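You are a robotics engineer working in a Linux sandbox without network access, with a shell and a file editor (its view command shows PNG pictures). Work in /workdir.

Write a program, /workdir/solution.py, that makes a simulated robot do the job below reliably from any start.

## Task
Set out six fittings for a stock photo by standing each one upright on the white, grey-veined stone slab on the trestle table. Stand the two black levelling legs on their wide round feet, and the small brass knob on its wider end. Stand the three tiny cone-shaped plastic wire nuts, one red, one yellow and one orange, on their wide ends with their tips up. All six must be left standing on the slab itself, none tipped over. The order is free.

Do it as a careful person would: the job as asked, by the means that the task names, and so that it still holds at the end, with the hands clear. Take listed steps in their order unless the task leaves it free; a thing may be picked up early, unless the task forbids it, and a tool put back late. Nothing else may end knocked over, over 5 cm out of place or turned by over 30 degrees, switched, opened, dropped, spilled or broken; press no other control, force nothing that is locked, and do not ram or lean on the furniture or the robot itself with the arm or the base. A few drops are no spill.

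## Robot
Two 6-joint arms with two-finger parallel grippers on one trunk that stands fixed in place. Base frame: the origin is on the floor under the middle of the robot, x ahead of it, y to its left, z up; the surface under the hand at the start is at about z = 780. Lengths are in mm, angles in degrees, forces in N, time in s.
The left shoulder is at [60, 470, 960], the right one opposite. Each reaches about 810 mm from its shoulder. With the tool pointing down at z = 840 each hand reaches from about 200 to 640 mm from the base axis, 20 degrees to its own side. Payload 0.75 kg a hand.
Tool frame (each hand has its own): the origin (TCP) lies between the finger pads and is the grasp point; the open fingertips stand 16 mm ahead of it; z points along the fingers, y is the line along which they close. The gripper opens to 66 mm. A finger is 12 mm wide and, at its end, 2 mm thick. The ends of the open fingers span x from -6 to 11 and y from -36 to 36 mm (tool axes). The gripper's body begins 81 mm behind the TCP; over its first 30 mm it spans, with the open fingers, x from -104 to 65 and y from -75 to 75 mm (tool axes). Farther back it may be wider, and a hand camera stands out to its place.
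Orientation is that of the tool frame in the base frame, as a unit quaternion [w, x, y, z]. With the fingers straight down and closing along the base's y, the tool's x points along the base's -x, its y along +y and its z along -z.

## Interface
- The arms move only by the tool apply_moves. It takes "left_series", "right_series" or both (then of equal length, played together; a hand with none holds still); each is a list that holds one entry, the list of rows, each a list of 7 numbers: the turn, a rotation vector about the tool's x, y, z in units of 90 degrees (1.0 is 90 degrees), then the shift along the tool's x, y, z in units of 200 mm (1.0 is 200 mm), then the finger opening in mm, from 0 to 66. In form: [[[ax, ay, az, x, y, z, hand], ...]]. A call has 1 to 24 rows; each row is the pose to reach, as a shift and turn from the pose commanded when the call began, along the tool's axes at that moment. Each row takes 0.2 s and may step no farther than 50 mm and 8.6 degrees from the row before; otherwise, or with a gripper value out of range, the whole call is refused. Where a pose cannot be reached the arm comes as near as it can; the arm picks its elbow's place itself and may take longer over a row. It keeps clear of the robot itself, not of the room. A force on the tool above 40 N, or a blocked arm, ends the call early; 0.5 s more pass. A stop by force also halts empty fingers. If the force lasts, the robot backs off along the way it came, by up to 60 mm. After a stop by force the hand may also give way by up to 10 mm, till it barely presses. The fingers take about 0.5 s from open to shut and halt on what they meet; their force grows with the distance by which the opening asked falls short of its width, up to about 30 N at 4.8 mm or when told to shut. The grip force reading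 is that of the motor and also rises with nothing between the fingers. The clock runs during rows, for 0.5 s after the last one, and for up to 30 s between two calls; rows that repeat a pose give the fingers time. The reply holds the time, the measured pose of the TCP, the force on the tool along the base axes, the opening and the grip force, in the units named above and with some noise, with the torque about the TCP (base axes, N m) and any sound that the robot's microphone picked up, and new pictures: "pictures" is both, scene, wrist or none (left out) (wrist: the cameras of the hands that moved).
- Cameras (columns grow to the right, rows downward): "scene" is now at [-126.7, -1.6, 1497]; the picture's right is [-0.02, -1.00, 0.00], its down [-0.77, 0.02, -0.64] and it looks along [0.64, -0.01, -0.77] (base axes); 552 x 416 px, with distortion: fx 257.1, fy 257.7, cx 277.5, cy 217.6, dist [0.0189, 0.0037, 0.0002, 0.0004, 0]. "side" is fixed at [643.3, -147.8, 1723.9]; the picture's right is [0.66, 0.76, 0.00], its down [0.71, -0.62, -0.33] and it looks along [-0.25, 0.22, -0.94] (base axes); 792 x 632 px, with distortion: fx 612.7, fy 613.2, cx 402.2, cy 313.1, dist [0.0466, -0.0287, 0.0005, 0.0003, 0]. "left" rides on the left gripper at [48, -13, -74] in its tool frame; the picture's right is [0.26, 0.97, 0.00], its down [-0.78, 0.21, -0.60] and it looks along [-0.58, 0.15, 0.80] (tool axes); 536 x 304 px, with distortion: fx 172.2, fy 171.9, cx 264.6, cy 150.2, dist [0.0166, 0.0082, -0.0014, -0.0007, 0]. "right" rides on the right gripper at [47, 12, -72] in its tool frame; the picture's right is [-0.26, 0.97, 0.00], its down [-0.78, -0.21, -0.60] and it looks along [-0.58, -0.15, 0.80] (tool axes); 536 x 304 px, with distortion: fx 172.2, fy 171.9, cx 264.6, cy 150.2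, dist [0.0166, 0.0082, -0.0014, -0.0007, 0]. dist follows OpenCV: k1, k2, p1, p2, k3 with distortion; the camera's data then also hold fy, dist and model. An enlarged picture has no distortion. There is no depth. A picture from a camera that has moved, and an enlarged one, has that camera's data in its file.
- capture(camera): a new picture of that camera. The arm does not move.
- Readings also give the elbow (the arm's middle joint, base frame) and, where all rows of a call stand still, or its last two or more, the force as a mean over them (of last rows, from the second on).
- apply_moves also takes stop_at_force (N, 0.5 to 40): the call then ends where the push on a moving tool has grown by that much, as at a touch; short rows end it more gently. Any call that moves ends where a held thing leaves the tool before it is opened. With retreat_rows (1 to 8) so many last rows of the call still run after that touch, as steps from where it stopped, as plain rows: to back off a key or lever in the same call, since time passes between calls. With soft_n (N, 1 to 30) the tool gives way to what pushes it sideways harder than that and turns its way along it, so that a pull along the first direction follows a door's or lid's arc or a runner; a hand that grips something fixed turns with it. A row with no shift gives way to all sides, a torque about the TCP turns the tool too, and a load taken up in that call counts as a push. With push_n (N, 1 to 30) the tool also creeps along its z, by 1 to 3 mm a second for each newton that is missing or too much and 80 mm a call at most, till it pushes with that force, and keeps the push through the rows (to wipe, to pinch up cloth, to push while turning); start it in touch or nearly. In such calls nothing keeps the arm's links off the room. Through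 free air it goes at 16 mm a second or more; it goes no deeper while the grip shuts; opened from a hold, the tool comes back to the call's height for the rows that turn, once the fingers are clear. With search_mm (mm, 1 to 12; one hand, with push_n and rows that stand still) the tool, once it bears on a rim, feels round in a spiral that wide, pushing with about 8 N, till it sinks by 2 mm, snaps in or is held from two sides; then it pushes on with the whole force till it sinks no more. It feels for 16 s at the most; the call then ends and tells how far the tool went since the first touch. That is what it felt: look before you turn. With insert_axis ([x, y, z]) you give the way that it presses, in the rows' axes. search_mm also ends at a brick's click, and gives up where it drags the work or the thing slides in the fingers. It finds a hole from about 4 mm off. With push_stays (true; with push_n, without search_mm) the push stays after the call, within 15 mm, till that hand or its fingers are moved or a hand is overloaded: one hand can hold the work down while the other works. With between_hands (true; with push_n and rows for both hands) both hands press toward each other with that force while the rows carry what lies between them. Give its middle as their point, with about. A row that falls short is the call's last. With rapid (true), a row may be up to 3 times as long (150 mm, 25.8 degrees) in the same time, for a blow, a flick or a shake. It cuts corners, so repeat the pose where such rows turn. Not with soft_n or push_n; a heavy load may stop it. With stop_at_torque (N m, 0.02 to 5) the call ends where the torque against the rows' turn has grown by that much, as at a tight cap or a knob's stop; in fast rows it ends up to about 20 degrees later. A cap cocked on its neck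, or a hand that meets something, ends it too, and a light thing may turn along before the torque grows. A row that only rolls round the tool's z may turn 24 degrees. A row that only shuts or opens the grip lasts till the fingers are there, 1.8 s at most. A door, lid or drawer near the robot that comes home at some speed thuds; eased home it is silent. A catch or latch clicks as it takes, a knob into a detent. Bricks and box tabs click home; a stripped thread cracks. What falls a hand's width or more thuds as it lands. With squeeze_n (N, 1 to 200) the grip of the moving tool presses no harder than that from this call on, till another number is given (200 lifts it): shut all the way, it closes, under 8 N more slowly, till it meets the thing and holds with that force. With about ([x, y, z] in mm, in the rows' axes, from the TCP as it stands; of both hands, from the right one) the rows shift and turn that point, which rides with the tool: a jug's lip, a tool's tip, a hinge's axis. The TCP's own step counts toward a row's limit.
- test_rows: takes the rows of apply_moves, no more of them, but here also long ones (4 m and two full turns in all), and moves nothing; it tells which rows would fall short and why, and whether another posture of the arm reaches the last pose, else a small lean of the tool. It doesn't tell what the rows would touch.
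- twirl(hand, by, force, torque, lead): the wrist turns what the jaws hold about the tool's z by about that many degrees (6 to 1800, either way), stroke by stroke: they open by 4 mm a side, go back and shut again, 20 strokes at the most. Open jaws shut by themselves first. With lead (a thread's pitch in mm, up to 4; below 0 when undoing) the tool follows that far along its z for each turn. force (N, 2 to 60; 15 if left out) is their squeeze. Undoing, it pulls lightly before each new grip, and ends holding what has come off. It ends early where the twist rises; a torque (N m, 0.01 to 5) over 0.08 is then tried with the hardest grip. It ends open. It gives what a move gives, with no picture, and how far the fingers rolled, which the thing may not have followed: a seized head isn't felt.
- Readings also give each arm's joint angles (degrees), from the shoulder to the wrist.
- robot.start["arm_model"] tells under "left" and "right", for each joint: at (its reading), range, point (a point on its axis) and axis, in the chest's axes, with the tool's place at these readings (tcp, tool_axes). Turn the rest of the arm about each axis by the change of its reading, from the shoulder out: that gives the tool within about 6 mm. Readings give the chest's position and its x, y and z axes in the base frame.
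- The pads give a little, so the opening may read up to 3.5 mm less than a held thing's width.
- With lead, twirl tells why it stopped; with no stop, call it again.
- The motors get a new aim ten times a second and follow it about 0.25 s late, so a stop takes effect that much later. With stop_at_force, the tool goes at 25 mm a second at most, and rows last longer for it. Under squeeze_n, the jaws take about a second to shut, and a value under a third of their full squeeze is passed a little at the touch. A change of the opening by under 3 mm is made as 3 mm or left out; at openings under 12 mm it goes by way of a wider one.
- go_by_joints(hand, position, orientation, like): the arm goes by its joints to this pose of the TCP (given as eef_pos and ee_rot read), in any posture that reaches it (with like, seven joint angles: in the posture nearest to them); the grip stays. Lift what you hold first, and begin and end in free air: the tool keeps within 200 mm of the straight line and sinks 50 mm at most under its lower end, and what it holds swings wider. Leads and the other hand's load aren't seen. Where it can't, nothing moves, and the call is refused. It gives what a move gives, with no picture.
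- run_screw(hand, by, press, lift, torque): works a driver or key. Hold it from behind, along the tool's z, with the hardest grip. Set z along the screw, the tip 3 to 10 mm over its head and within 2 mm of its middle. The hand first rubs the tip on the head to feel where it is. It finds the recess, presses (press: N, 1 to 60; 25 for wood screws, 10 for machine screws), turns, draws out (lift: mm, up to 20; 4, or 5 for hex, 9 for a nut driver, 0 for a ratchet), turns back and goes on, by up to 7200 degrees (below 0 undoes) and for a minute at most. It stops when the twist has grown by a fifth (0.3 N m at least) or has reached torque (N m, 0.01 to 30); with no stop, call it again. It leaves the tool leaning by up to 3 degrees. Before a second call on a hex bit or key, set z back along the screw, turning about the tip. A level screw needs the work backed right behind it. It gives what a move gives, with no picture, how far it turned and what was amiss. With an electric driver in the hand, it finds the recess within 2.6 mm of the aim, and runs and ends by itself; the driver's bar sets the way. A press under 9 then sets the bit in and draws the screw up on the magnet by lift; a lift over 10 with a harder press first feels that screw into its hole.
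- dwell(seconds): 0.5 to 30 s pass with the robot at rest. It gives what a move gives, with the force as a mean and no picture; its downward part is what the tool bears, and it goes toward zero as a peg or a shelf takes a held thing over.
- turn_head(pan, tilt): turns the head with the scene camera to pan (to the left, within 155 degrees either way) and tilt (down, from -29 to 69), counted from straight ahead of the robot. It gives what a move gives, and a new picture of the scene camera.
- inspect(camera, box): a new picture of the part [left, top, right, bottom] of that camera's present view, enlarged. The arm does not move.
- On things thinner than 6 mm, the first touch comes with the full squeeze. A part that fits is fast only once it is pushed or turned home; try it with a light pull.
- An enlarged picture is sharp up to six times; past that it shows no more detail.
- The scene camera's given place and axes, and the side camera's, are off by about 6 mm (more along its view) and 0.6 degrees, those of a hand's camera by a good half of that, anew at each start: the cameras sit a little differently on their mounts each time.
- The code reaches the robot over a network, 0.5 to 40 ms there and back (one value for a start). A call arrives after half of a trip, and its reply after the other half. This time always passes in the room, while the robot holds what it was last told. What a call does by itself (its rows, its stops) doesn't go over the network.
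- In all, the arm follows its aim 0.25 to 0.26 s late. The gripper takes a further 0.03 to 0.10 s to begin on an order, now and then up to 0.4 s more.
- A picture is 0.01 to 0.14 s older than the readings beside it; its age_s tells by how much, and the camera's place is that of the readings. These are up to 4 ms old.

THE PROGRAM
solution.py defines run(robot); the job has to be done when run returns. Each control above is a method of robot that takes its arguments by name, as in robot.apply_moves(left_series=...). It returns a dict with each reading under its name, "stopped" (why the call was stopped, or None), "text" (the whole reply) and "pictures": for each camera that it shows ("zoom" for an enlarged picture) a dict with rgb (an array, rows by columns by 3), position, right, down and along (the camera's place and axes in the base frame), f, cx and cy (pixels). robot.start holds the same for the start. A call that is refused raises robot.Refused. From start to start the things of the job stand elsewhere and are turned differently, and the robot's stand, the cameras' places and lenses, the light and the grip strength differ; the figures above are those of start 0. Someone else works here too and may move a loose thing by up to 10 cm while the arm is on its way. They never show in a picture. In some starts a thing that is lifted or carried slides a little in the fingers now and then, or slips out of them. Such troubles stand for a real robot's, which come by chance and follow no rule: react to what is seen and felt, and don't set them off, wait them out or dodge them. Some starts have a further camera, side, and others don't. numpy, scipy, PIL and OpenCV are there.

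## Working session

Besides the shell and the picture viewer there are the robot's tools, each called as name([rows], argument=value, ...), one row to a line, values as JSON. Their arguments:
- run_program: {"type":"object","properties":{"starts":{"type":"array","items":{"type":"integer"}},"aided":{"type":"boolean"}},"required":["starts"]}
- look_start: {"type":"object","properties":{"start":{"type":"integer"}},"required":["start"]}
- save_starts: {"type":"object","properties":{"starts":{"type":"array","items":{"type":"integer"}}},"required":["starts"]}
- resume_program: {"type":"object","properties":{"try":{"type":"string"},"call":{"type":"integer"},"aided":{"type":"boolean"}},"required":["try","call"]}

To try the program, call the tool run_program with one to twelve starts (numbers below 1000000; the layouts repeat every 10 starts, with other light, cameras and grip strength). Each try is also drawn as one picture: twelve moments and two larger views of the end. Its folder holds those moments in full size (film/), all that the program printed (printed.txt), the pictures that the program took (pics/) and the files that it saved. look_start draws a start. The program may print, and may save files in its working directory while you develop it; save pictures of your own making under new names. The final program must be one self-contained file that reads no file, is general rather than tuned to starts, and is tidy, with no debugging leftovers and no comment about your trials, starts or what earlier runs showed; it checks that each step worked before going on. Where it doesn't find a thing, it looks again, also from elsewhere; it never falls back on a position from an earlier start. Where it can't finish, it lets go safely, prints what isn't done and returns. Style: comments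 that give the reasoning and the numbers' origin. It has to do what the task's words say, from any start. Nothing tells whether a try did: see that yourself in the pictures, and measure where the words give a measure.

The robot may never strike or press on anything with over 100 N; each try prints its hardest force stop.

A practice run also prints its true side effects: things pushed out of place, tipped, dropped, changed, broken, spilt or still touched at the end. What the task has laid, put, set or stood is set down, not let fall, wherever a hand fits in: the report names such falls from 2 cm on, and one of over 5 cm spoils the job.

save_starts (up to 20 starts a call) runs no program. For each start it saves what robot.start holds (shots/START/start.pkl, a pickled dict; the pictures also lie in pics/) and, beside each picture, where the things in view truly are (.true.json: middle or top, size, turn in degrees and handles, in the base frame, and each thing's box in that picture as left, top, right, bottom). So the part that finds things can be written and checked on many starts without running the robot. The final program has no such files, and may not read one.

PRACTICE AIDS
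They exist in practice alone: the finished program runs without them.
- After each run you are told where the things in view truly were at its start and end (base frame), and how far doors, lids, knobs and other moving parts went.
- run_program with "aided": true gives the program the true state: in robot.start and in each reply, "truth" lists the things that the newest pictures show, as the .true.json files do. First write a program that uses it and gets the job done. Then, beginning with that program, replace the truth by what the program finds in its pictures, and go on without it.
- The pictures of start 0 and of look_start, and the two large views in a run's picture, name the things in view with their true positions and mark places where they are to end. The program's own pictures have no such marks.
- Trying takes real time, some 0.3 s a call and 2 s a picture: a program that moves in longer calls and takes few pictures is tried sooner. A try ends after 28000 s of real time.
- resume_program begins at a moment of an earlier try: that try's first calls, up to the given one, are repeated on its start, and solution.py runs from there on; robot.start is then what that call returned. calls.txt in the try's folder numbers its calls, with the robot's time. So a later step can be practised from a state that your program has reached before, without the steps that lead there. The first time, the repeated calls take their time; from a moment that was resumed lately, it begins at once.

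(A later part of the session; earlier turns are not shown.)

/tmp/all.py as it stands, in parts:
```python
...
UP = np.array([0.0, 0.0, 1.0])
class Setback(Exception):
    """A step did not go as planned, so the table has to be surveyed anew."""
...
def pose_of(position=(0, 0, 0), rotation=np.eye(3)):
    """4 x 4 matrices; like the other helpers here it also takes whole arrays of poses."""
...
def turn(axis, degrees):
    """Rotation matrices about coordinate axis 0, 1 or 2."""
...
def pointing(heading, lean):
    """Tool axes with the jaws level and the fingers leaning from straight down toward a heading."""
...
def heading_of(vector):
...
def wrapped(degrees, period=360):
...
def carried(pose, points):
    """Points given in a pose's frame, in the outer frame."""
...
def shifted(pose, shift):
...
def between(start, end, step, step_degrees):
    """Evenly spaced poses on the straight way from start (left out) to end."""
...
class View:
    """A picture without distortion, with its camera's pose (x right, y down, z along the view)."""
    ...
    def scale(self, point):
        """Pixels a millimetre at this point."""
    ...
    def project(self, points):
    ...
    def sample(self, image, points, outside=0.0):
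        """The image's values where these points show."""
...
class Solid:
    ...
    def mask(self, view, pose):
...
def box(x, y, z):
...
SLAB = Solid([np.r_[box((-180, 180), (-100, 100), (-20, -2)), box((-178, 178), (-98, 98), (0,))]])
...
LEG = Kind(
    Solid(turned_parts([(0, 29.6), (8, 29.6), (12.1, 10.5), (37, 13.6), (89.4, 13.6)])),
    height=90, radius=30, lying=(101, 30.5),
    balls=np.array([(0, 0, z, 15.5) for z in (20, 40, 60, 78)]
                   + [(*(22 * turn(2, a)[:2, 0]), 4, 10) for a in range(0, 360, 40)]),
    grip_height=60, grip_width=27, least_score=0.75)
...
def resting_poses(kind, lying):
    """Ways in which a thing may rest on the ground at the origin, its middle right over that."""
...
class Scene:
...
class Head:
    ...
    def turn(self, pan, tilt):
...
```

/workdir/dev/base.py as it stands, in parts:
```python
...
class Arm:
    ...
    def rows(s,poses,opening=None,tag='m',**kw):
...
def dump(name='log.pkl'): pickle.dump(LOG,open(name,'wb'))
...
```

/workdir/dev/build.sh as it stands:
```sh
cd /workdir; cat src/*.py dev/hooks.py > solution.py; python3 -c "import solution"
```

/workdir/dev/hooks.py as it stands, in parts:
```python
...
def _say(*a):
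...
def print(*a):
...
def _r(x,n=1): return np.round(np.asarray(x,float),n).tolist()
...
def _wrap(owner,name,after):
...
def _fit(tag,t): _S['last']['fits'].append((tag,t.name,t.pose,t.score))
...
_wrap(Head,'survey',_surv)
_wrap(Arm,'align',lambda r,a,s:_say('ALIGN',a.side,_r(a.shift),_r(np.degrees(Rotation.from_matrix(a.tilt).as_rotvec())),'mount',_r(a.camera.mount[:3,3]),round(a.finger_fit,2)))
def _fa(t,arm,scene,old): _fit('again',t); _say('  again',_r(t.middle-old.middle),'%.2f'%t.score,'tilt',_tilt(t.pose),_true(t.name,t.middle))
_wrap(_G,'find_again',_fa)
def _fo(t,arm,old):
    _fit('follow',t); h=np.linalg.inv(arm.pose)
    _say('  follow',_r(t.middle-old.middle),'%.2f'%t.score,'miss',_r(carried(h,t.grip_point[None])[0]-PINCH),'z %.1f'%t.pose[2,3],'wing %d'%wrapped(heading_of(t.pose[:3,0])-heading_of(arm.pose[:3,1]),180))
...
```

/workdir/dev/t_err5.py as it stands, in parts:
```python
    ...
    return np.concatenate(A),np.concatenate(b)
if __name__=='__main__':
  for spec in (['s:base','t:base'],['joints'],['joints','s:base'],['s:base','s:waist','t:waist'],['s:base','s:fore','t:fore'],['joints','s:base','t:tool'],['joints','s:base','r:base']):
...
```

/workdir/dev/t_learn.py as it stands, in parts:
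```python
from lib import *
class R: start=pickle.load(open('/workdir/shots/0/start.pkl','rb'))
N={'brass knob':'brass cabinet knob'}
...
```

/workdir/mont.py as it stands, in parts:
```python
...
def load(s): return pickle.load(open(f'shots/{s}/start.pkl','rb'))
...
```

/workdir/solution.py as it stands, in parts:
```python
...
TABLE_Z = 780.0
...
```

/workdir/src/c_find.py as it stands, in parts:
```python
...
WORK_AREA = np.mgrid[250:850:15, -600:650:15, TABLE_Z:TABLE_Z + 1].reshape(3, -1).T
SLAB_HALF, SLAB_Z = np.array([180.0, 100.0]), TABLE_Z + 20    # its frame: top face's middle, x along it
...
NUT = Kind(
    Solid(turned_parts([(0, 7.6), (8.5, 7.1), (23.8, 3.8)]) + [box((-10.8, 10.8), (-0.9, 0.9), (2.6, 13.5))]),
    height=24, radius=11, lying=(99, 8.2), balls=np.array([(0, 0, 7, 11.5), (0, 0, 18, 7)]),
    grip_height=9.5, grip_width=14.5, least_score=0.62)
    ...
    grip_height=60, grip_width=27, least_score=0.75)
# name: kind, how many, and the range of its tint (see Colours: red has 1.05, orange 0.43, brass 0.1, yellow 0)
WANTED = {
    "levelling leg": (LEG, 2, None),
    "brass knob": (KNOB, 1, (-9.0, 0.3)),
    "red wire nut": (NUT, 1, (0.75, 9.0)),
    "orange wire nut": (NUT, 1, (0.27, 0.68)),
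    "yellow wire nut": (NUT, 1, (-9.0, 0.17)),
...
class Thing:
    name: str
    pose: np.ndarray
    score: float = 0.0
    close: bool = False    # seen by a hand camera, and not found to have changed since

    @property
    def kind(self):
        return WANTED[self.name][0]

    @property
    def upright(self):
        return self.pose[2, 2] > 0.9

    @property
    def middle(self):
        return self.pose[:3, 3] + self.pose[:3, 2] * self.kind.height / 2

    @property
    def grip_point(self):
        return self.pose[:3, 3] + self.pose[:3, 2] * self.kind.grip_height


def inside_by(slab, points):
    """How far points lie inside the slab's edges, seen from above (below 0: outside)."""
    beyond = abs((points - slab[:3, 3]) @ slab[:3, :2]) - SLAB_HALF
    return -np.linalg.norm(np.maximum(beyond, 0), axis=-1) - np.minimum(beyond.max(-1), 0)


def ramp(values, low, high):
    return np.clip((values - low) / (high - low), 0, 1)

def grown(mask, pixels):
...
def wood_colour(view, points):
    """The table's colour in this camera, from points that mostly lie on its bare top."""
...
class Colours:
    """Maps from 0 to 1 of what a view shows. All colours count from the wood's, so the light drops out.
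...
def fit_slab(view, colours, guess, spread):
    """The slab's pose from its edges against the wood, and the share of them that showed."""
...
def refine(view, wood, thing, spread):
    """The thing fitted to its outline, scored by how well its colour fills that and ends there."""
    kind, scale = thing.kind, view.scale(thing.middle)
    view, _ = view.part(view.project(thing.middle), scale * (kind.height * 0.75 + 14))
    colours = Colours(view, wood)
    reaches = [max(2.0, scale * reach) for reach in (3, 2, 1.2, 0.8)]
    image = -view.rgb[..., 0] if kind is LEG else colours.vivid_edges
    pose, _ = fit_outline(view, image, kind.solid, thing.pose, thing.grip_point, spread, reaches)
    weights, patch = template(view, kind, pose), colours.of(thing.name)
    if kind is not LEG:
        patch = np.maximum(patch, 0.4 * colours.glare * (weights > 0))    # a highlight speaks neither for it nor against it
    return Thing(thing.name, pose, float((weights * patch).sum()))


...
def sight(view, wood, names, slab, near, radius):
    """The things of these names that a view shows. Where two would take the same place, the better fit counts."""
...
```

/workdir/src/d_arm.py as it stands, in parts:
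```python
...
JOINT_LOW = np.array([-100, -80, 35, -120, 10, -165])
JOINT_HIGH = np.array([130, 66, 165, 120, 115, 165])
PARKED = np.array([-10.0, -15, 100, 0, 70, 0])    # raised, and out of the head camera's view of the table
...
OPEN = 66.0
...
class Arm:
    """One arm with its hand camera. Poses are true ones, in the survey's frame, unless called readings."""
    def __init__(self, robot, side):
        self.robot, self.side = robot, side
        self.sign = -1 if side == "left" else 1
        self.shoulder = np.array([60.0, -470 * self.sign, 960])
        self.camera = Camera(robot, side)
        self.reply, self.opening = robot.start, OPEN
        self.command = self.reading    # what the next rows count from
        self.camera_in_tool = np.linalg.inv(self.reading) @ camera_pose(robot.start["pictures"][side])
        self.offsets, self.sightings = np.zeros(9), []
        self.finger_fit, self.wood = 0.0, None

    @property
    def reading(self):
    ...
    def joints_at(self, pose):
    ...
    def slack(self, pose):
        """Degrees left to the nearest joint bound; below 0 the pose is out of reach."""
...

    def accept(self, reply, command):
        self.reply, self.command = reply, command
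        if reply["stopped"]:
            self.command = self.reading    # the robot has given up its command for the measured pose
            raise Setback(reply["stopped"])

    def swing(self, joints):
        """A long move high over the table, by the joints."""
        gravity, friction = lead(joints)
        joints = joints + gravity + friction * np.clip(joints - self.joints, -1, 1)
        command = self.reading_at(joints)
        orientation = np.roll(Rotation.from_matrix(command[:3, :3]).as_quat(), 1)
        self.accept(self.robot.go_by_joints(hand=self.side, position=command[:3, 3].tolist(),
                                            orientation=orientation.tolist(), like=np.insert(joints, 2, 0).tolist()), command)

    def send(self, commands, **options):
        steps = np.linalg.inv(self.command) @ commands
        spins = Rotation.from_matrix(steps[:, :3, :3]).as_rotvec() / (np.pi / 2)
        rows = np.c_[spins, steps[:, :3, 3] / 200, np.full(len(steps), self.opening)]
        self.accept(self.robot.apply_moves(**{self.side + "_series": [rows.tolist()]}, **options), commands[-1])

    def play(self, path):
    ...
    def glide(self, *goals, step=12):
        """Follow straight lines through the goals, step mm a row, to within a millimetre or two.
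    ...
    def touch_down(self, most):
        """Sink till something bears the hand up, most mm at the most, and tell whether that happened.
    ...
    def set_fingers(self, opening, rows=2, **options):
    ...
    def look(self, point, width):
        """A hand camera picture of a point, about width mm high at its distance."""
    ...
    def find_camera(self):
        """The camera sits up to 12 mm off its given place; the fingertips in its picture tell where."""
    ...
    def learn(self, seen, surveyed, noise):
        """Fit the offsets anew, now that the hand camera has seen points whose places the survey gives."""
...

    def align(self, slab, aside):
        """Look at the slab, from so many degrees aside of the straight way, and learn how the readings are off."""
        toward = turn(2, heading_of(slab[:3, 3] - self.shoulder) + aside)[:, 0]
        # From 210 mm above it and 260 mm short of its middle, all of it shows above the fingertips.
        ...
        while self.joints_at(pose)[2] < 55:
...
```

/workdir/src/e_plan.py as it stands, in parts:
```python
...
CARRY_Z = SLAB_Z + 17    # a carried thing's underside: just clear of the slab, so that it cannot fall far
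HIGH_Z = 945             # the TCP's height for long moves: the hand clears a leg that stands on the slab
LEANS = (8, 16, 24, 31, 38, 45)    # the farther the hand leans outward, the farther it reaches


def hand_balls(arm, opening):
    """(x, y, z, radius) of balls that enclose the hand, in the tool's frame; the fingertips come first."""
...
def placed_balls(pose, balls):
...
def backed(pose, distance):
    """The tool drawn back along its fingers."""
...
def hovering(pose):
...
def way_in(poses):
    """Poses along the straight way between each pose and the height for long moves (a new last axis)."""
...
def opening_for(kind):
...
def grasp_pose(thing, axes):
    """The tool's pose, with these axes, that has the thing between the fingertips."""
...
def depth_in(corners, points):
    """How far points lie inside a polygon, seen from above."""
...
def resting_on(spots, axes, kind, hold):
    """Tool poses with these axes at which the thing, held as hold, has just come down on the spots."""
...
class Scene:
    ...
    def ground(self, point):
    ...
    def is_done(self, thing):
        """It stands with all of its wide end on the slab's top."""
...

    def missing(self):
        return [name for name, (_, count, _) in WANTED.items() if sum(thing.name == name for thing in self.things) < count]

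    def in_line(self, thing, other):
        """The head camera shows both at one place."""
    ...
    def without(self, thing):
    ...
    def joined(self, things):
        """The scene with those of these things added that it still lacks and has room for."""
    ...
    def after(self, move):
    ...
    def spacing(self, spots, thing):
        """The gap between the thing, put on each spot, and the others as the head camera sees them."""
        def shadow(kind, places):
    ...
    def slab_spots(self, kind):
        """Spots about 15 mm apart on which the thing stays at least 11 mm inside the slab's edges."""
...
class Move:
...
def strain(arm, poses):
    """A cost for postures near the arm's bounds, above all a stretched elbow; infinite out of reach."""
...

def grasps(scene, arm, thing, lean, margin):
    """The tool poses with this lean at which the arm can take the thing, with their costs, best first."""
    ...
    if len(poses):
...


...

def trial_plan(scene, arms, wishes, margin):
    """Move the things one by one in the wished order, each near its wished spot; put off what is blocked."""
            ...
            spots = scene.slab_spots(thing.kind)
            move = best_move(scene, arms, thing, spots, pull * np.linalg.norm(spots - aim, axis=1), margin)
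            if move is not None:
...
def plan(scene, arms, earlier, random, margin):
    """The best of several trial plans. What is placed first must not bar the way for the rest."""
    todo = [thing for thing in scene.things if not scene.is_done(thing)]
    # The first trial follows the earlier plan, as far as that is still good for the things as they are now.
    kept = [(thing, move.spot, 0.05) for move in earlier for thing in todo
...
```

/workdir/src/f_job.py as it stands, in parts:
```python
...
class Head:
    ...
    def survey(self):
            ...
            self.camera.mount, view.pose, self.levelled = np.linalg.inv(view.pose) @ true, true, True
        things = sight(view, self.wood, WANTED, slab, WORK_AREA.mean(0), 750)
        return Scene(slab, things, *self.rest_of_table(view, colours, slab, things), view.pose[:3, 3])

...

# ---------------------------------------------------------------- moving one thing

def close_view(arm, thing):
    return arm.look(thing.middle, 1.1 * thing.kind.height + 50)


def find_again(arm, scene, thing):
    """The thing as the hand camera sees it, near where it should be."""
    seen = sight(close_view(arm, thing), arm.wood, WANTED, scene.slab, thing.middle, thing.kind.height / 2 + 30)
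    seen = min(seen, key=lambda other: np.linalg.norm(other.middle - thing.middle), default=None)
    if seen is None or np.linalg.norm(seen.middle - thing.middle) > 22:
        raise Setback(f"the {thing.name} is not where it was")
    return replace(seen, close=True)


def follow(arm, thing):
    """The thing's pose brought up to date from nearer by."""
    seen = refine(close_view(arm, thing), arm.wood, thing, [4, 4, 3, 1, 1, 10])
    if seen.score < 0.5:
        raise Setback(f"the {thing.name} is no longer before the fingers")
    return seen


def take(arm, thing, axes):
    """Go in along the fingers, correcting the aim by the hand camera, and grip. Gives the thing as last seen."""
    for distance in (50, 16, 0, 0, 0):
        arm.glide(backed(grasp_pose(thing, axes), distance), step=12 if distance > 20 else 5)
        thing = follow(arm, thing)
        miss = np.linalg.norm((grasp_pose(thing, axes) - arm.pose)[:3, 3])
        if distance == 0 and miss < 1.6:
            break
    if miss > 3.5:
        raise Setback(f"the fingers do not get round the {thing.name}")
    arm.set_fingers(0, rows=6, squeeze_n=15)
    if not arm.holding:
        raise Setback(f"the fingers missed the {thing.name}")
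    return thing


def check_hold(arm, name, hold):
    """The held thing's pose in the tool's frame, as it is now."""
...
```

```bash
cd /workdir && cp -r src /tmp/src_before_wiring && python3 - <<'E'
import re
def sub(path, old, new):
    s=open(path).read(); assert s.count(old)==1,(path,old,s.count(old)); open(path,'w').write(s.replace(old,new))
sub('src/c_find.py','''    close: bool = False    # seen by a hand camera, and not found to have changed since
''','''    close: bool = False    # seen by a hand camera, and not found to have changed since
    surveyed: np.ndarray = None    # its middle in the latest survey, if that showed it
''')
sub('src/c_find.py','''    return Thing(thing.name, pose, float((weights * patch).sum()))''','''    return replace(thing, pose=pose, score=float((weights * patch).sum()))''')
sub('src/c_find.py','''# name: kind, how many, and the range of its tint (see Colours: red has 1.05, orange 0.43, brass 0.1, yellow 0)''',
 '''# name: kind, how many, and the range of its tint (see Colours; red has about 1, orange 0.45, brass 0.1, yellow 0)''')
sub('src/d_arm.py','''        self.finger_fit, self.wood = 0.0, None
''','''        self.finger_fit, self.wood = 0.0, None
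        self.aligned = False
''')
sub('src/d_arm.py','''        self.accept(self.robot.go_by_joints(hand=self.side, position=command[:3, 3].tolist(),
                                            orientation=orientation.tolist(), like=np.insert(joints, 2, 0).tolist()), command)
''','''        self.order(self.robot.go_by_joints, command, hand=self.side, position=command[:3, 3].tolist(),
                   orientation=orientation.tolist(), like=np.insert(joints, 2, 0).tolist())
''')
sub('src/d_arm.py','''    def accept(self, reply, command):
        self.reply, self.command = reply, command
        if reply["stopped"]:
            self.command = self.reading    # the robot has given up its command for the measured pose
            raise Setback(reply["stopped"])
''','''    def order(self, control, command, **arguments):
        """Call a control of the robot that ends at this commanded pose."""
        try:
            self.reply, self.command = control(**arguments), command
        except self.robot.Refused as refusal:
            raise Setback(f"the {self.side} arm refuses a move: {refusal}") from refusal
        if self.reply["stopped"]:
            self.command = self.reading    # the robot has given up its command for the measured pose
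            raise Setback(self.reply["stopped"])
''')
sub('src/d_arm.py','''        self.accept(self.robot.apply_moves(**{self.side + "_series": [rows.tolist()]}, **options), commands[-1])
''','''        self.order(self.robot.apply_moves, commands[-1], **{self.side + "_series": [rows.tolist()]}, **options)
''')
s=open('src/d_arm.py').read(); i=s.index('    def align(self, slab, aside):')
s=s[:i]+'''    def face(self, point, distance, aside):
        """Take the open hand 210 mm above a point and this far short of it, aside degrees off the straight way."""
        toward = turn(2, heading_of(point - self.shoulder) + aside)[:, 0]
        pose = pose_of(point + 210 * UP - distance * toward, pointing(heading_of(toward), 33))
        while self.joints_at(pose)[2] < 55:    # too far for the elbow
            pose = shifted(pose, -10 * turn(2, heading_of(pose[:3, 3] - self.shoulder))[:, 0])
        self.swing(np.clip(self.joints_at(pose), JOINT_LOW, JOINT_HIGH))
        if self.opening != OPEN:
            self.set_fingers(OPEN, rows=3)

    def align(self, slab, aside):
        """Forget how the readings are off, and learn it anew from a look at the slab."""
        self.offsets, self.sightings = np.zeros(9), []
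        self.face(slab[:3, 3], 260, aside)    # from there all of it shows beyond the fingertips
        self.find_camera()
        view = self.look(slab[:3, 3], 2000)
        self.wood = wood_colour(view, WORK_AREA[abs(inside_by(slab, WORK_AREA) + 70) < 40])
        seen, share = fit_slab(view, Colours(view, self.wood), slab, [20, 20, 20, 4, 4, 4])
        astray = np.linalg.norm((slab @ np.linalg.inv(seen) @ self.pose - self.pose)[:3, 3])
        if min(share, self.finger_fit) < 0.7 or astray > 60:
            raise Setback(f"the {self.side} hand camera does not find the slab and its own fingers")
        # A side of the slab that lies in shadow looks like wood, which puts the corners some mm off.
        corners = box(*np.outer(SLAB_HALF, [-1, 1]), (0,))
        self.learn(carried(seen, corners), carried(slab, corners), 3)
        self.aligned = True
'''
open('src/d_arm.py','w').write(s)
E
cat > /tmp/ring.py <<'E'
import sys; sys.path.insert(0,'/workdir/dev')
from lib import *
out=[];ims=[]
for s in range(10):
    L=pickle.load(open(f'/workdir/runs/009_start{s}/log.pkl','rb'))
    for e in L:
        if e['k']!='look': continue
        for tag,name,pose,score in e['fits']:
            if tag=='hold' and abs(pose[2,3]-800)<7:
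                v=View(*e['view']); C=Colours(v,e['wood']); kind=WANTED[name][0]
                ring=np.concatenate([turn(2,np.arange(0,360,10))[:,:,0]*(kind.radius+d) for d in (3,6)])+pose[:3,3]
                hid=v.hidden|grown(kind.solid.mask(v,pose),2*v.scale(pose[:3,3]))
                ok=v.sample(hid.astype(np.float32),ring,1)<0.1
                w=v.sample(C.warmth,ring)[ok]; wd=v.sample(C.wood,ring)[ok]
                out.append((s,name[:3],ok.sum(),np.percentile(w,[50,80,100]).round(2),(wd>0.5).mean().round(2),e['n']))
for o in sorted(out,key=lambda o:-o[3][1])[:16]: print(o)
print(min(o[2] for o in out),len(out))
E
python3 /tmp/ring.py
```

```text
(8, 'lev', np.int64(16), array([-0.28, -0.25, -0.22]), np.float64(0.0), 63)
(4, 'lev', np.int64(35), array([-0.43, -0.29, -0.2 ]), np.float64(0.0), 62)
(4, 'lev', np.int64(18), array([-0.33, -0.3 , -0.24]), np.float64(0.0), 108)
(9, 'red', np.int64(38), array([-0.38, -0.3 , -0.29]), np.float64(0.0), 181)
(4, 'yel', np.int64(48), array([-0.37, -0.31, -0.27]), np.float64(0.0), 230)
(5, 'lev', np.int64(38), array([-0.5 , -0.32, -0.26]), np.float64(0.0), 63)
(9, 'lev', np.int64(35), array([-0.41, -0.32, -0.25]), np.float64(0.0), 306)
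(3, 'lev', np.int64(28), array([-0.43, -0.33, -0.31]), np.float64(0.0), 104)
(4, 'red', np.int64(46), array([-0.43, -0.33, -0.3 ]), np.float64(0.0), 147)
(6, 'lev', np.int64(39), array([-0.5 , -0.33, -0.29]), np.float64(0.0), 60)
(6, 'lev', np.int64(24), array([-0.39, -0.33, -0.3 ]), np.float64(0.0), 98)
(6, 'ora', np.int64(52), array([-0.46, -0.33, -0.3 ]), np.float64(0.0), 194)
(9, 'lev', np.int64(38), array([-0.44, -0.33, -0.22]), np.float64(0.0), 61)
(2, 'lev', np.int64(38), array([-0.55, -0.34, -0.3 ]), np.float64(0.0), 104)
(3, 'lev', np.int64(30), array([-0.44, -0.34, -0.29]), np.float64(0.0), 61)
(9, 'ora', np.int64(50), array([-0.41, -0.34, -0.3 ]), np.float64(0.0), 222)
16 60
```

```bash
cd /workdir && python3 - <<'E'
def sub(path, old, new):
    s=open(path).read(); assert s.count(old)==1,(path,old,s.count(old)); open(path,'w').write(s.replace(old,new))
# ---- planner
sub('src/e_plan.py','''LEANS = (8, 16, 24, 31, 38, 45)    # the farther the hand leans outward, the farther it reaches
''','''LEANS = (8, 16, 24, 31, 38, 45)    # the farther the hand leans outward, the farther it reaches
# Beyond these leans the hand's bracket (backward) or its camera (forward) would come down to the ground.
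LEAN_BACK, LEAN_FORWARD = -42, 52
''')
s=open('src/e_plan.py').read()
i=s.index('def grasps('); j=s.index('def trial_plan(')
s=s[:i]+'''def grasps(scene, arm, thing, headings, lean, margin):
    """The tool poses with these headings and lean at which the arm can take the thing, with their costs, best first."""
    poses = grasp_pose(thing, pointing(headings, lean))
    costs = strain(arm, way_in(poses)).max(-1)
    if thing.kind is NUT and thing.upright:
        # A wing within 52 degrees of the closing line meets a finger first, and the nut twists in the grip.
        costs += 3 * ramp(abs(wrapped(headings + 90 - heading_of(thing.pose[:3, 0]), 180)), 65, 45)
    for failed in scene.failed:
        if np.linalg.norm(failed[:3, 3] - thing.grip_point) < 30:
            costs += 2 * ramp(np.linalg.norm(poses[:, :3, :3] - failed[:3, :3], axis=(1, 2)), 0.7, 0)
    poses, costs = poses[np.isfinite(costs)], costs[np.isfinite(costs)]
    if len(poses):
        room = scene.room(way_in(poses), hand_balls(arm, opening_for(thing.kind)), thing, 4,
                          scene.ground(thing.middle) == SLAB_Z).min(-1)
        poses, costs = poses[room > margin], (costs + 2 * ramp(room, 25, 5))[room > margin]
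    return [(costs[k], poses[k]) for k in np.argsort(costs)]


def handlings(arm, thing, stand):
    """Ways to handle a thing: (headings and lean for taking it, lean for putting it down, cost).

    A lying thing is taken across its axis and stood up by leaning the hand over the other way. It
    may be let go up to 20 degrees short of upright, since none of them tips before 37 degrees.
    """
    if thing.upright:
        headings = heading_of(thing.middle - arm.shoulder) + np.arange(-90, 91, 10)
        return [(headings, lean, lean, 1.5 * (lean / 45) ** 2) for lean in LEANS]
    ways = []
    for lean in (LEAN_BACK, -36, -16, *LEANS, LEAN_FORWARD):
        for toward_top in (1, -1):
            wanted = lean + stand * toward_top * thing.kind.lying[0]
            put = np.clip(wanted, LEAN_BACK, LEAN_FORWARD)
            if abs(wanted - put) <= 20:
                ways.append((heading_of(toward_top * thing.pose[None, :3, 2]), lean, put, abs(wanted - put) / 8))
    return ways


def carrying_way(scene, arm, thing, grasp, place, spot, margin):
    """Poses that lift the thing, carry it clear of everything and end over its place; or None."""
    hold = np.linalg.inv(grasp) @ thing.pose
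    balls = np.r_[placed_balls(hold, thing.kind.balls), hand_balls(arm, thing.kind.grip_width)]
    low = len(thing.kind.balls) + 4
    end = shifted(place, (CARRY_Z - spot[2]) * UP)
    # It is carried level, so a lying thing is lifted to where it has room to swing upright.
    start = shifted(grasp, max(CARRY_Z - scene.ground(thing.middle), (end - grasp)[2, 3]) * UP)
    span = (end - start)[:3, 3]
    aside = np.cross(UP, span) / (np.linalg.norm(span) + 1e-6)
    halves = between(start, end, np.linalg.norm(span) / 3.99 + 1e-6, 999)
    detours = [[shifted(halves[k], aside * offset)] for offset in (40, -40, 80, -80, 130, -130) for k in (1, 0, 2)]
    for detour in [[]] + detours:
        if detour and depth_in(scene.table, (detour[0] @ hold)[None, :3, 3]) < -20:
            continue
        way = [start] + detour + [end]
        poses = np.concatenate([between(a, b, 12, 6) for a, b in zip([grasp] + way, way + [place])])
        if arm.slack(poses).min() > -1 and scene.room(poses, balls, thing, low, True).min() > margin:
            return way
    return None


def best_move(scene, arms, thing, spots, margin, liking=0.0, stand=True, veers=(0, -20, 20, -45, 45)):
    """The cheapest way to put the thing on one of the spots, or None.

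    liking, a further cost for each spot, only steers the choice. veers are the directions tried for
    the fingers at the spot, counted from straight away from the shoulder.
    """
    kind, gaps = thing.kind, scene.spacing(spots, thing)
    spot_costs = (1.5 * ramp(gaps, 45, 15) + 2 * ramp(abs(inside_by(scene.slab, spots)) - kind.radius, 30, 10)
                  + np.linalg.norm(spots - thing.middle, axis=1) / 400 + np.where(gaps > margin, 0, np.inf))
    liking, options = np.broadcast_to(liking, len(spots)), []
    for arm in arms:
        for headings, lean, put, cost in handlings(arm, thing, stand):
            picks = grasps(scene, arm, thing, headings, lean, margin)
            if not picks:
                continue
            hold = np.linalg.inv(picks[0][1]) @ thing.pose
            headings = heading_of(spots - arm.shoulder) + np.array(veers)[:, None] + (180 if put < 0 else 0)
            places = resting_on(spots, pointing(headings, put), kind, hold)
            costs = cost + picks[0][0] + strain(arm, places) + spot_costs
            options += [(costs[h, s] + liking[s], costs[h, s], arm, picks, places[h, s], spots[s])
                        for h, s in zip(*np.nonzero(np.isfinite(costs)))]
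    options.sort(key=lambda option: option[0])
    tries = 0
    for _, cost, arm, picks, place, spot in options[:1500]:
        balls = hand_balls(arm, opening_for(kind))
        if scene.room(way_in(place), balls, thing, 4, spot[2] == SLAB_Z).min() < margin or arm.slack(way_in(place)).min() < 0:
            continue
        pick_cost, grasp = picks[tries // 2 % len(picks)]
        way = carrying_way(scene, arm, thing, grasp, place, spot, margin)
        if way is not None:
            return Move(thing, arm, grasp, way, place, spot, scene.ground(thing.middle),
                        cost + pick_cost - picks[0][0] + 0.5 * (len(way) - 2))
        tries += 1
        if tries > 12:
            break
    return None


def staging_move(scene, arms, helpers, thing, random, margin):
    """A move to a bare spot on the table, from where one of the helpers can stand the thing on the slab."""
    if not any(grasps(scene, arm, thing, *way[:2], margin) for arm in arms for way in handlings(arm, thing, False)):
        return None
    found = []
    for spot in random.permutation(scene.bare)[:150]:
        move = best_move(scene, arms, thing, spot[None], margin, stand=random.random() < 0.3, veers=[random.uniform(-100, 100)])
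        if move is not None:
            later = scene.after(move)
            last = best_move(later, helpers, later.things[-1], scene.slab_spots(thing.kind), margin + 2)
            if last is not None:
                found.append((move.cost + last.cost, move))
        if len(found) == 6:
            break
    return min(found, key=lambda pair: pair[0], default=(0, None))[1]


'''+s[j:]
s=s.replace("best_move(scene, arms, thing, spots, pull * np.linalg.norm(spots - aim, axis=1), margin)","best_move(scene, arms, thing, spots, margin, pull * np.linalg.norm(spots - aim, axis=1))")
s=s.replace('''    todo = [thing for thing in scene.things if not scene.is_done(thing)]
''','''    todo = scene.todo()
''')
s=s.replace('''    def missing(self):''','''    def todo(self):
        return [thing for thing in self.things if not self.is_done(thing)]

    def missing(self):''')
open('src/e_plan.py','w').write(s)

sub('src/d_arm.py','''        self.aligned = False
''','''        self.aligned, self.failures = False, 0
''')
sub('src/d_arm.py','''        self.aligned = True
''','''        self.aligned, self.failures = True, 0
''')

s=open('src/f_job.py').read()
i=s.index('# ---------------------------------------------------------------- moving one thing')
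head=s[:i].replace('''        things = sight(view, self.wood, WANTED, slab, WORK_AREA.mean(0), 750)
''','''        things = [replace(thing, surveyed=thing.middle) for thing in sight(view, self.wood, WANTED, slab, WORK_AREA.mean(0), 750)]
''')
open('src/f_job.py','w').write(head+'''# ---------------------------------------------------------------- moving one thing

def close_view(arm, thing, rim=25):
    return arm.look(thing.middle, 1.1 * thing.kind.height + 2 * rim)


def anchored(arm, thing):
    """Learn from a thing that both the head and this hand have seen; gives it in the corrected frame."""
    if thing.surveyed is None:
        return thing
    in_tool = carried(np.linalg.inv(arm.pose), thing.middle[None])
    arm.learn(thing.middle[None], thing.surveyed[None], 1.5 if thing.upright else 3)
    return replace(thing, pose=shifted(thing.pose, carried(arm.pose, in_tool)[0] - thing.middle))


def find_again(arm, scene, thing):
    """The thing as the hand camera sees it, near where it should be."""
    view = close_view(arm, thing, 40)

    def astray(other):
        apart = np.linalg.norm(view.project(other.middle) - view.project(thing.middle)) / view.scale(thing.middle)
        return apart + 15 * (other.name != thing.name)

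    seen = min(sight(view, arm.wood, WANTED, scene.slab, thing.middle, thing.kind.height / 2 + 50), key=astray, default=None)
    # The arm's own error is up to 15 mm here; twice that means that the thing has gone elsewhere.
    if seen is None or astray(seen) > 30:
        raise Setback(f"the {thing.name} is not where it was")
    return anchored(arm, replace(seen, close=True, surveyed=thing.surveyed if seen.is_like(thing) else None))


def follow(arm, thing):
    """The thing's pose brought up to date from nearer by."""
    seen = refine(close_view(arm, thing), arm.wood, thing, [4, 4, 3, 1, 1, 10])
    if seen.score < 0.5:
        raise Setback(f"the {thing.name} is no longer before the fingers")
    return seen


def take(arm, thing, axes):
    """Go in along the fingers, correcting the aim by the hand camera, and grip. Gives the thing as last seen."""
    for distance, learn in ((50, True), (16, False), (0, True), (0, False), (0, False)):
        arm.glide(backed(grasp_pose(thing, axes), distance), step=12 if distance > 20 else 5)
        thing = anchored(arm, follow(arm, thing)) if learn else follow(arm, thing)
        miss = np.linalg.norm((grasp_pose(thing, axes) - arm.pose)[:3, 3])
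        if distance == 0 and miss < 1.6:
            break
    if miss > 3.5:
        raise Setback(f"the fingers do not get round the {thing.name}")
    arm.set_fingers(0, rows=6, squeeze_n=15)
    if not arm.holding:
        raise Setback(f"the fingers missed the {thing.name}")
    return thing


def check_hold(arm, name, hold):
    """The held thing's pose in the tool's frame, as it is now."""
    thing = Thing(name, arm.pose @ hold)
    if not arm.holding:
        raise Setback(f"the {name} has slipped out of the fingers")
    view = close_view(arm, thing)
    for _ in range(2):
        thing = refine(view, arm.wood, thing, [4, 4, 4, 8, 8, 25])
    return np.linalg.inv(arm.pose) @ thing.pose


def at_slab_edge(arm, thing):
    """Wood shows on a ring 4 mm round the thing's wide end. Stone is at least 0.2 less warm, even in shadow."""
    view = close_view(arm, thing)
    ring = thing.pose[:3, 3] + (thing.kind.radius + 4) * turn(2, np.arange(0, 360, 5))[:, :, 0]
    covered = view.hidden | grown(thing.kind.solid.mask(view, thing.pose), 2 * view.scale(thing.middle))
    colours = Colours(view, arm.wood)
    wooden = (colours.warmth > -0.12) & (np.maximum(colours.dark, colours.vivid) < 0.5) & ~covered
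    return view.sample(wooden.astype(np.float32), ring).mean() > 0.1


def set_down(arm, name, hold, spot, axes):
    """Lower the thing till the spot bears it, and give it as it then rests."""
    kind = WANTED[name][0]
    arm.glide(shifted(resting_on(spot, axes, kind, hold), 9 * UP), step=4)
    borne = arm.touch_down(22)
    thing = Thing(name, arm.pose @ check_hold(arm, name, hold))
    if not borne or abs(carried(thing.pose, kind.solid.points)[:, 2].min() - spot[2]) > 9:
        raise Setback(f"the {name} does not come to rest where it should")
    return thing


def let_go(arm, opening):
    # The fingers first only ease off, so that the thing settles between them.
    arm.set_fingers(min(arm.width + 5, OPEN))
    arm.set_fingers(min(opening, OPEN))
    arm.glide(backed(arm.pose, 40), step=5)


def transfer(move, thing):
    """Take the thing to the move's spot; if that fails with the thing still in hand, put it back."""
    arm, name = move.arm, thing.name
    thing = take(arm, thing, move.grasp[:3, :3])
    hold, origin = np.linalg.inv(arm.pose) @ thing.pose, np.r_[thing.middle[:2], move.ground]
    passed = [shifted(arm.pose, (move.way[0] - move.grasp)[:3, 3])]
    try:
        arm.glide(passed[0], step=6)
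        for pose in move.way[1:]:
            hold = check_hold(arm, name, hold)
            arm.glide(pose)
            passed.append(pose)
        hold = check_hold(arm, name, hold)
        thing = set_down(arm, name, hold, move.spot, move.place[:3, :3])
        if move.spot[2] == SLAB_Z and at_slab_edge(arm, thing):
            raise Setback(f"the {name} would stand on the slab's edge")
    except Setback:
        if arm.holding:
            arm.glide(*passed[::-1])
            set_down(arm, name, check_hold(arm, name, hold), origin, move.grasp[:3, :3])
        raise
    let_go(arm, opening_for(thing.kind))
    arm.glide(hovering(arm.pose))
    return thing


def withdraw(arm):
    """Put down whatever is still in the hand, draw back along the fingers and park."""
    if arm.holding:
        arm.touch_down(90)
        let_go(arm, arm.width + 24)
    if arm.pose[2, 3] < HIGH_Z - 15:
        arm.glide(hovering(arm.pose))
    if abs(arm.joints - PARKED).max() > 5:
        arm.swing(PARKED)


# ---------------------------------------------------------------- the job

class Job:
    def __init__(self, robot):
        self.head, self.arms = Head(robot), [Arm(robot, "left"), Arm(robot, "right")]
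        self.scene, self.moves = None, []
        self.random = np.random.default_rng(1)

    def park(self, but=None):
        for arm in self.arms:
            if arm is not but:
                withdraw(arm)

    def survey(self):
        """Survey the table. What a hand camera has seen stays valid while the head sees something there."""
        self.park()
        seen = self.head.survey()
        earlier = self.scene or seen
        kept = [thing.confirmed_by(other) for thing in earlier.things for other in seen.things
                if thing.close and seen.in_line(thing, other)]
        unseen = [replace(thing, close=False, surveyed=None) for thing in earlier.things]
        self.scene = replace(seen, things=[], failed=earlier.failed).joined(kept + seen.things + unseen)

    def look_again(self, arm, thing):
        """Put what the hand camera sees in the thing's place in the scene."""
        self.scene = self.scene.without(thing)
        seen = find_again(arm, self.scene, thing)
        self.scene = self.scene.joined([seen])
        return seen

    def face(self, point):
        """Bring the nearer hand's camera to look at a point, each time from another side."""
        arm = min(self.arms, key=lambda arm: np.linalg.norm(arm.shoulder - point))
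        self.park(but=arm)
        arm.face(point, 170, self.random.uniform(-25, 25))
        return arm

    def look_round(self):
        """Look by hand at whatever the head and a hand have not both seen alike, and search for what is missing."""
        for thing in self.scene.things:
            if not thing.close or thing.surveyed is None:
                try:
                    self.look_again(self.face(thing.middle), thing)
                except Setback as setback:
                    print(setback)
        points = np.mgrid[350:801:150, -525:526:150, TABLE_Z:TABLE_Z + 1].reshape(3, -1).T
        for point in sorted(points, key=lambda point: -depth_in(self.scene.table, point[None])[0]):
            if self.scene.missing():
                arm = self.face(point)
                seen = sight(arm.look(point, 190), arm.wood, WANTED, self.scene.slab, point, 130)
                self.scene = self.scene.joined([replace(thing, close=True) for thing in seen
                                                if thing.name in self.scene.missing()])
        self.park()

    def next_move(self):
        """The next move and the margin (mm) that it keeps from everything else; None if there is none."""
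        for margin in (12, 8, 4):
            self.moves = plan(self.scene, self.arms, self.moves, self.random, margin)
            if self.moves:
                return self.moves.pop(0), margin
            for thing in self.scene.todo():
                move = staging_move(self.scene, self.arms, self.arms, thing, self.random, margin)
                if move is not None:
                    return move, margin
        return None

    def hover(self, move, thing):
        move.arm.swing(move.arm.joints_at(hovering(move.grasp)))
        move.arm.set_fingers(opening_for(thing.kind))
        return self.look_again(move.arm, thing)

    def revised(self, move, thing, margin):
        """Only the hand camera shows how a nut's wings stand or just how a thing lies, so the move is chosen anew."""
        scene, arms = self.scene, [move.arm]
        move = (best_move(scene, arms, thing, move.spot[None], margin)
                or best_move(scene, arms, thing, scene.slab_spots(thing.kind), margin)
                or staging_move(scene, arms, self.arms, thing, self.random, margin))
        if move is None:
            raise Setback(f"the {thing.name} is not as the head camera showed it")
        return move

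    def carry_out(self, move, margin):
        arm = move.arm
        try:
            thing = self.hover(move, move.thing)
            if self.scene.is_done(thing):
                return
            planned, move = move, self.revised(move, thing, margin - 3)
            if np.linalg.norm((move.grasp - planned.grasp)[:3, :3]) > 0.05:
                thing = self.hover(move, thing)
            self.scene = self.scene.without(thing)
            self.look_again(arm, transfer(move, thing))
            arm.failures = 0
        except Setback:
            self.scene = replace(self.scene, failed=self.scene.failed + (move.grasp,))
            arm.failures += 1
            arm.aligned = arm.failures < 3    # the fault may lie with what it has learned
            raise

    def step(self):
        """Do the next thing that is to be done; False when there is none."""
        self.survey()
        for arm in self.arms:
            if not arm.aligned:
                arm.align(self.scene.slab, self.random.uniform(-15, 15))
                return True
        choice = self.next_move()
        if choice is None:
            self.look_round()
            choice = self.next_move()
        if choice is not None:
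            self.carry_out(*choice)
        return choice is not None

    def undone(self):
        if self.scene is None:
            return ["the slab was not found"]
        return ([f"a {name} was not found" for name in self.scene.missing()]
                + [f"a {thing.name} does not stand on the slab" for thing in self.scene.todo()])


def run(robot):
    job = Job(robot)
    for arm in job.arms:
        arm.find_camera()
    job.head.turn(0, 48)
    idle = 0
    for _ in range(30):    # nine rounds are enough when nothing goes wrong
        try:
            if not job.step():
                idle += 1
                if idle == 2 or not job.undone():
                    break
        except Setback as setback:
            print(setback)
    for arm in job.arms:
        try:
            withdraw(arm)
        except Setback as setback:
            print(setback)
    print("Not done: " + "; ".join(job.undone()) if job.undone() else "All six fittings stand on the slab.")
''')
sub('src/c_find.py','''        return self.pose[:3, 3] + self.pose[:3, 2] * self.kind.grip_height
''','''        return self.pose[:3, 3] + self.pose[:3, 2] * self.kind.grip_height

    def is_like(self, other):
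        return self.name == other.name and self.upright == other.upright

    def confirmed_by(self, other):
        """A hand camera's sighting, moved to the place of the head's if the two agree."""
        if not self.is_like(other):
            return replace(self, surveyed=None)
        return replace(self, pose=shifted(self.pose, other.middle - self.middle), surveyed=other.middle)
''')
sub('dev/hooks.py',"""_wrap(Arm,'align',lambda r,a,s:_say('ALIGN',a.side,_r(a.shift),_r(np.degrees(Rotation.from_matrix(a.tilt).as_rotvec())),'mount',""","""_wrap(Arm,'align',lambda r,a,*s:_say('ALIGN',a.side,_r(a.offsets),'mount',""")
sub('dev/hooks.py',"def _fa(t,arm,scene,old): _fit('again',t); _say('  again',_r(t.middle-old.middle),","def _fa(t,arm,scene,old): _fit('again',t); _say('  again',t.name[:3],'raw',_r(_S['raw']-old.middle),_r(t.middle-old.middle),")
sub('dev/hooks.py',"_wrap(_G,'find_again',_fa)","_wrap(_G,'find_again',_fa)\n_wrap(_G,'anchored',lambda r,a,t:_S.update(raw=t.middle))\n_wrap(Job,'look_round',lambda r,j:_say('LOOKED ROUND',[t.name[:3] for t in j.scene.things]))")
E
sh dev/build.sh && python3 dev/t_plan.py
```

```text
0 6 1.5s    lev:l l24 e55 c1.0 ora:r l31 e54 c1.4 lev:l l24 e62 c1.2 bra:r l45 e60 c3.6* yel:l l16 e59 c2.0 red:l l8 e74 c1.8
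1 6 2.6s    lev:l l8 e55 c0.6 lev:l l24 e54 c1.5* red:r l31 e60 c1.2 yel:r l16 e63 c2.0 bra:r l31 e54 c3.1* ora:r l31 e54 c3.5
2 6 1.4s    lev:l l24 e54 c1.4 yel:r l31 e55 c1.3 lev:l l38 e55 c2.4 red:l l16 e69 c3.3 ora:l l24 e63 c4.4 bra:r l38 e53 c4.3*
3 6 2.5s    lev:l l24 e57 c1.0 yel:r l38 e55 c3.0 lev:l l38 e56 c2.1 red:l l8 e64 c3.9 ora:l l38 e71 c4.3 bra:r l45 e37 c7.0*
4 6 2.6s    lev:l l24 e60 c1.7* ora:l l31 e54 c1.8 lev:l l45 e53 c3.7* yel:r l31 e52 c2.4 bra:r l45 e43 c6.1 red:l l8 e59 c3.6
5 6 2.6s    lev:l l8 e57 c0.6 lev:l l31 e54 c2.6* red:l l24 e56 c1.2 ora:l l16 e60 c2.2 bra:l l45 e46 c4.0 yel:l l8 e52 c2.6
6 6 1.6s    lev:l l16 e55 c1.1 lev:l l31 e53 c1.5 red:r l31 e53 c1.5 ora:r l45 e56 c3.5 yel:r l24 e62 c4.5 bra:r l45 e48 c5.3
7 6 1.4s    lev:l l16 e55 c0.9 yel:r l24 e53 c1.0 lev:l l24 e57 c1.1 bra:r l45 e54 c3.0 ora:l l8 e63 c2.4* red:l l8 e77 c1.9
8 6 1.9s    lev:l l45 e51 c3.3 red:r l16 e61 c0.6 ora:r l24 e54 c1.3 bra:r l38 e56 c2.8 lev:r l38 e52 c3.3 yel:r l24 e52 c3.3
9 6 2.8s    lev:l l16 e56 c1.7* lev:l l8 e81 c0.9 yel:r l31 e55 c1.9 bra:l l38 e59 c2.3* ora:l l24 e60 c1.7 red:l l8 e55 c2.0
```

```bash
cd /workdir && cat > dev/t_lying.py <<'E'
from lib import *
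class R: start=pickle.load(open('/workdir/shots/0/start.pkl','rb'))
arms=[Arm(R,h) for h in ('left','right')]
def scenes():
    import os
    if os.path.exists('/tmp/scenes.pkl'): return pickle.load(open('/tmp/scenes.pkl','rb'))
    out=[]
    for s in range(10):
        L=pickle.load(open(f'/workdir/runs/009_start{s}/log.pkl','rb')); sup=[]; row=[]
        for e in L:
            if e['k']=='mosaic' and 'slab' in e:
                T=[Thing(n,p) for _,n,p,_ in e['fits']]; sup+=[t.middle for t in T]+list(carried(e['slab'],SLAB.points))
                row.append(Scene(e['slab'],T,e['clutter'],e['bare'],cv2.convexHull(np.array(sup,np.float32)[:,:2].copy()),e['view'][1][:3,3]))
        out.append(row[2:])
    pickle.dump(out,open('/tmp/scenes.pkl','wb')); return out
def case(seed):
    rng=np.random.default_rng(seed); row=SC[seed%10]
    while True:
        sc=row[rng.integers(len(row))]; todo=sc.todo()
        if not todo: continue
        legs=[t for t in todo if t.kind is LEG]
        if legs and rng.random()<0.85: continue
        t=(legs or todo)[rng.integers(len(legs or todo))]
        goal=rng.choice(sc.slab_spots(t.kind)); f=0 if rng.random()<0.4 else rng.random()
        p=t.middle*(1-f)+goal*f+np.r_[rng.normal(0,12,2),0]
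        if abs(inside_by(sc.slab,p))<t.kind.height/2+3: continue
        if any(np.linalg.norm((o.middle-p)[:2])<o.kind.radius+t.kind.height/2+8 for o in sc.things if o is not t): continue
        ly=Thing(t.name,shifted(resting_poses(t.kind,True)[rng.integers(18)],np.r_[p[:2],sc.ground(p)]))
        return replace(sc,things=sc.without(t).things+[ly]),ly,rng
SC=scenes()
def solve(seed):
    sc,ly,rng=case(seed); t0=time.time(); n=0
    while True:
        for margin in (12,8,4):
            m=best_move(sc,arms,ly,sc.slab_spots(ly.kind),margin)
            if m: return seed,'direct',margin,n,ly,m,time.time()-t0
            m=staging_move(sc,arms,arms,ly,rng,margin)
            if m: return seed,'staged',margin,n,ly,m,time.time()-t0
            others=[m for m in (best_move(sc,arms,t,sc.slab_spots(t.kind),margin) for t in sc.todo() if t is not ly) if m]
            if others: sc=sc.after(others[0]); n+=1; break
        else: return seed,'NONE',0,n,ly,None,time.time()-t0
if __name__=='__main__':
    from multiprocessing import Pool
    import collections
    with Pool(2) as P: res=P.map(solve,range(int(sys.argv[1])))
    print(collections.Counter((r[1],r[2],r[3]>0) for r in res), 'max time %.1f'%max(r[-1] for r in res))
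    for seed,how,mg,n,ly,m,dt in res:
        if how=='NONE' or len(sys.argv)>2: print(seed,how,mg,n,ly.name,ly.middle.round(),round(float(heading_of(ly.pose[:3,2]))),'edge %d'%inside_by(SC[seed%10][0].slab,ly.middle), m and (m.arm.side,m.arm.joints_at(m.grasp).round(),m.arm.joints_at(m.place).round(),round(m.cost,1)))
E
OMP_NUM_THREADS=1 python3 dev/t_lying.py 100
```

```text
Counter({('direct', 12, False): 44, ('staged', 12, False): 31, ('NONE', 0, True): 13, ('NONE', 0, False): 4, ('staged', 8, False): 3, ('direct', 4, False): 2, ('direct', 12, True): 1, ('staged', 4, False): 1, ('direct', 4, True): 1}) max time 3.3
7 NONE 0 1 brass knob [ 548. -104.  793.] -40 edge -25 None
14 NONE 0 0 orange wire nut [519. -42. 786.] -120 edge -22 None
20 NONE 0 3 red wire nut [630.   8. 806.] 140 edge 89 None
25 NONE 0 1 yellow wire nut [644.  71. 806.] 80 edge 74 None
29 NONE 0 0 brass knob [528. -57. 793.] -40 edge -17 None
33 NONE 0 0 yellow wire nut [591.  28. 806.] 80 edge 36 None
36 NONE 0 2 orange wire nut [581.   8. 806.] 140 edge 44 None
38 NONE 0 2 red wire nut [608. -21. 806.] -120 edge 40 None
44 NONE 0 1 orange wire nut [734. 189. 806.] 80 edge 22 None
56 NONE 0 2 brass knob [659. -17. 813.] 0 edge 77 None
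60 NONE 0 3 brass knob [674. -59. 813.] -40 edge 38 None
75 NONE 0 1 yellow wire nut [568.  61. 806.] 40 edge 26 None
76 NONE 0 1 brass knob [608. -44. 813.] -20 edge 72 None
88 NONE 0 2 orange wire nut [548.  -2. 786.] -120 edge -22 None
89 NONE 0 0 brass knob [587. 102. 813.] 100 edge 88 None
95 NONE 0 2 yellow wire nut [595.  67. 806.] 40 edge 52 None
97 NONE 0 1 brass knob [ 539. -138.  793.] -60 edge -60 None
```

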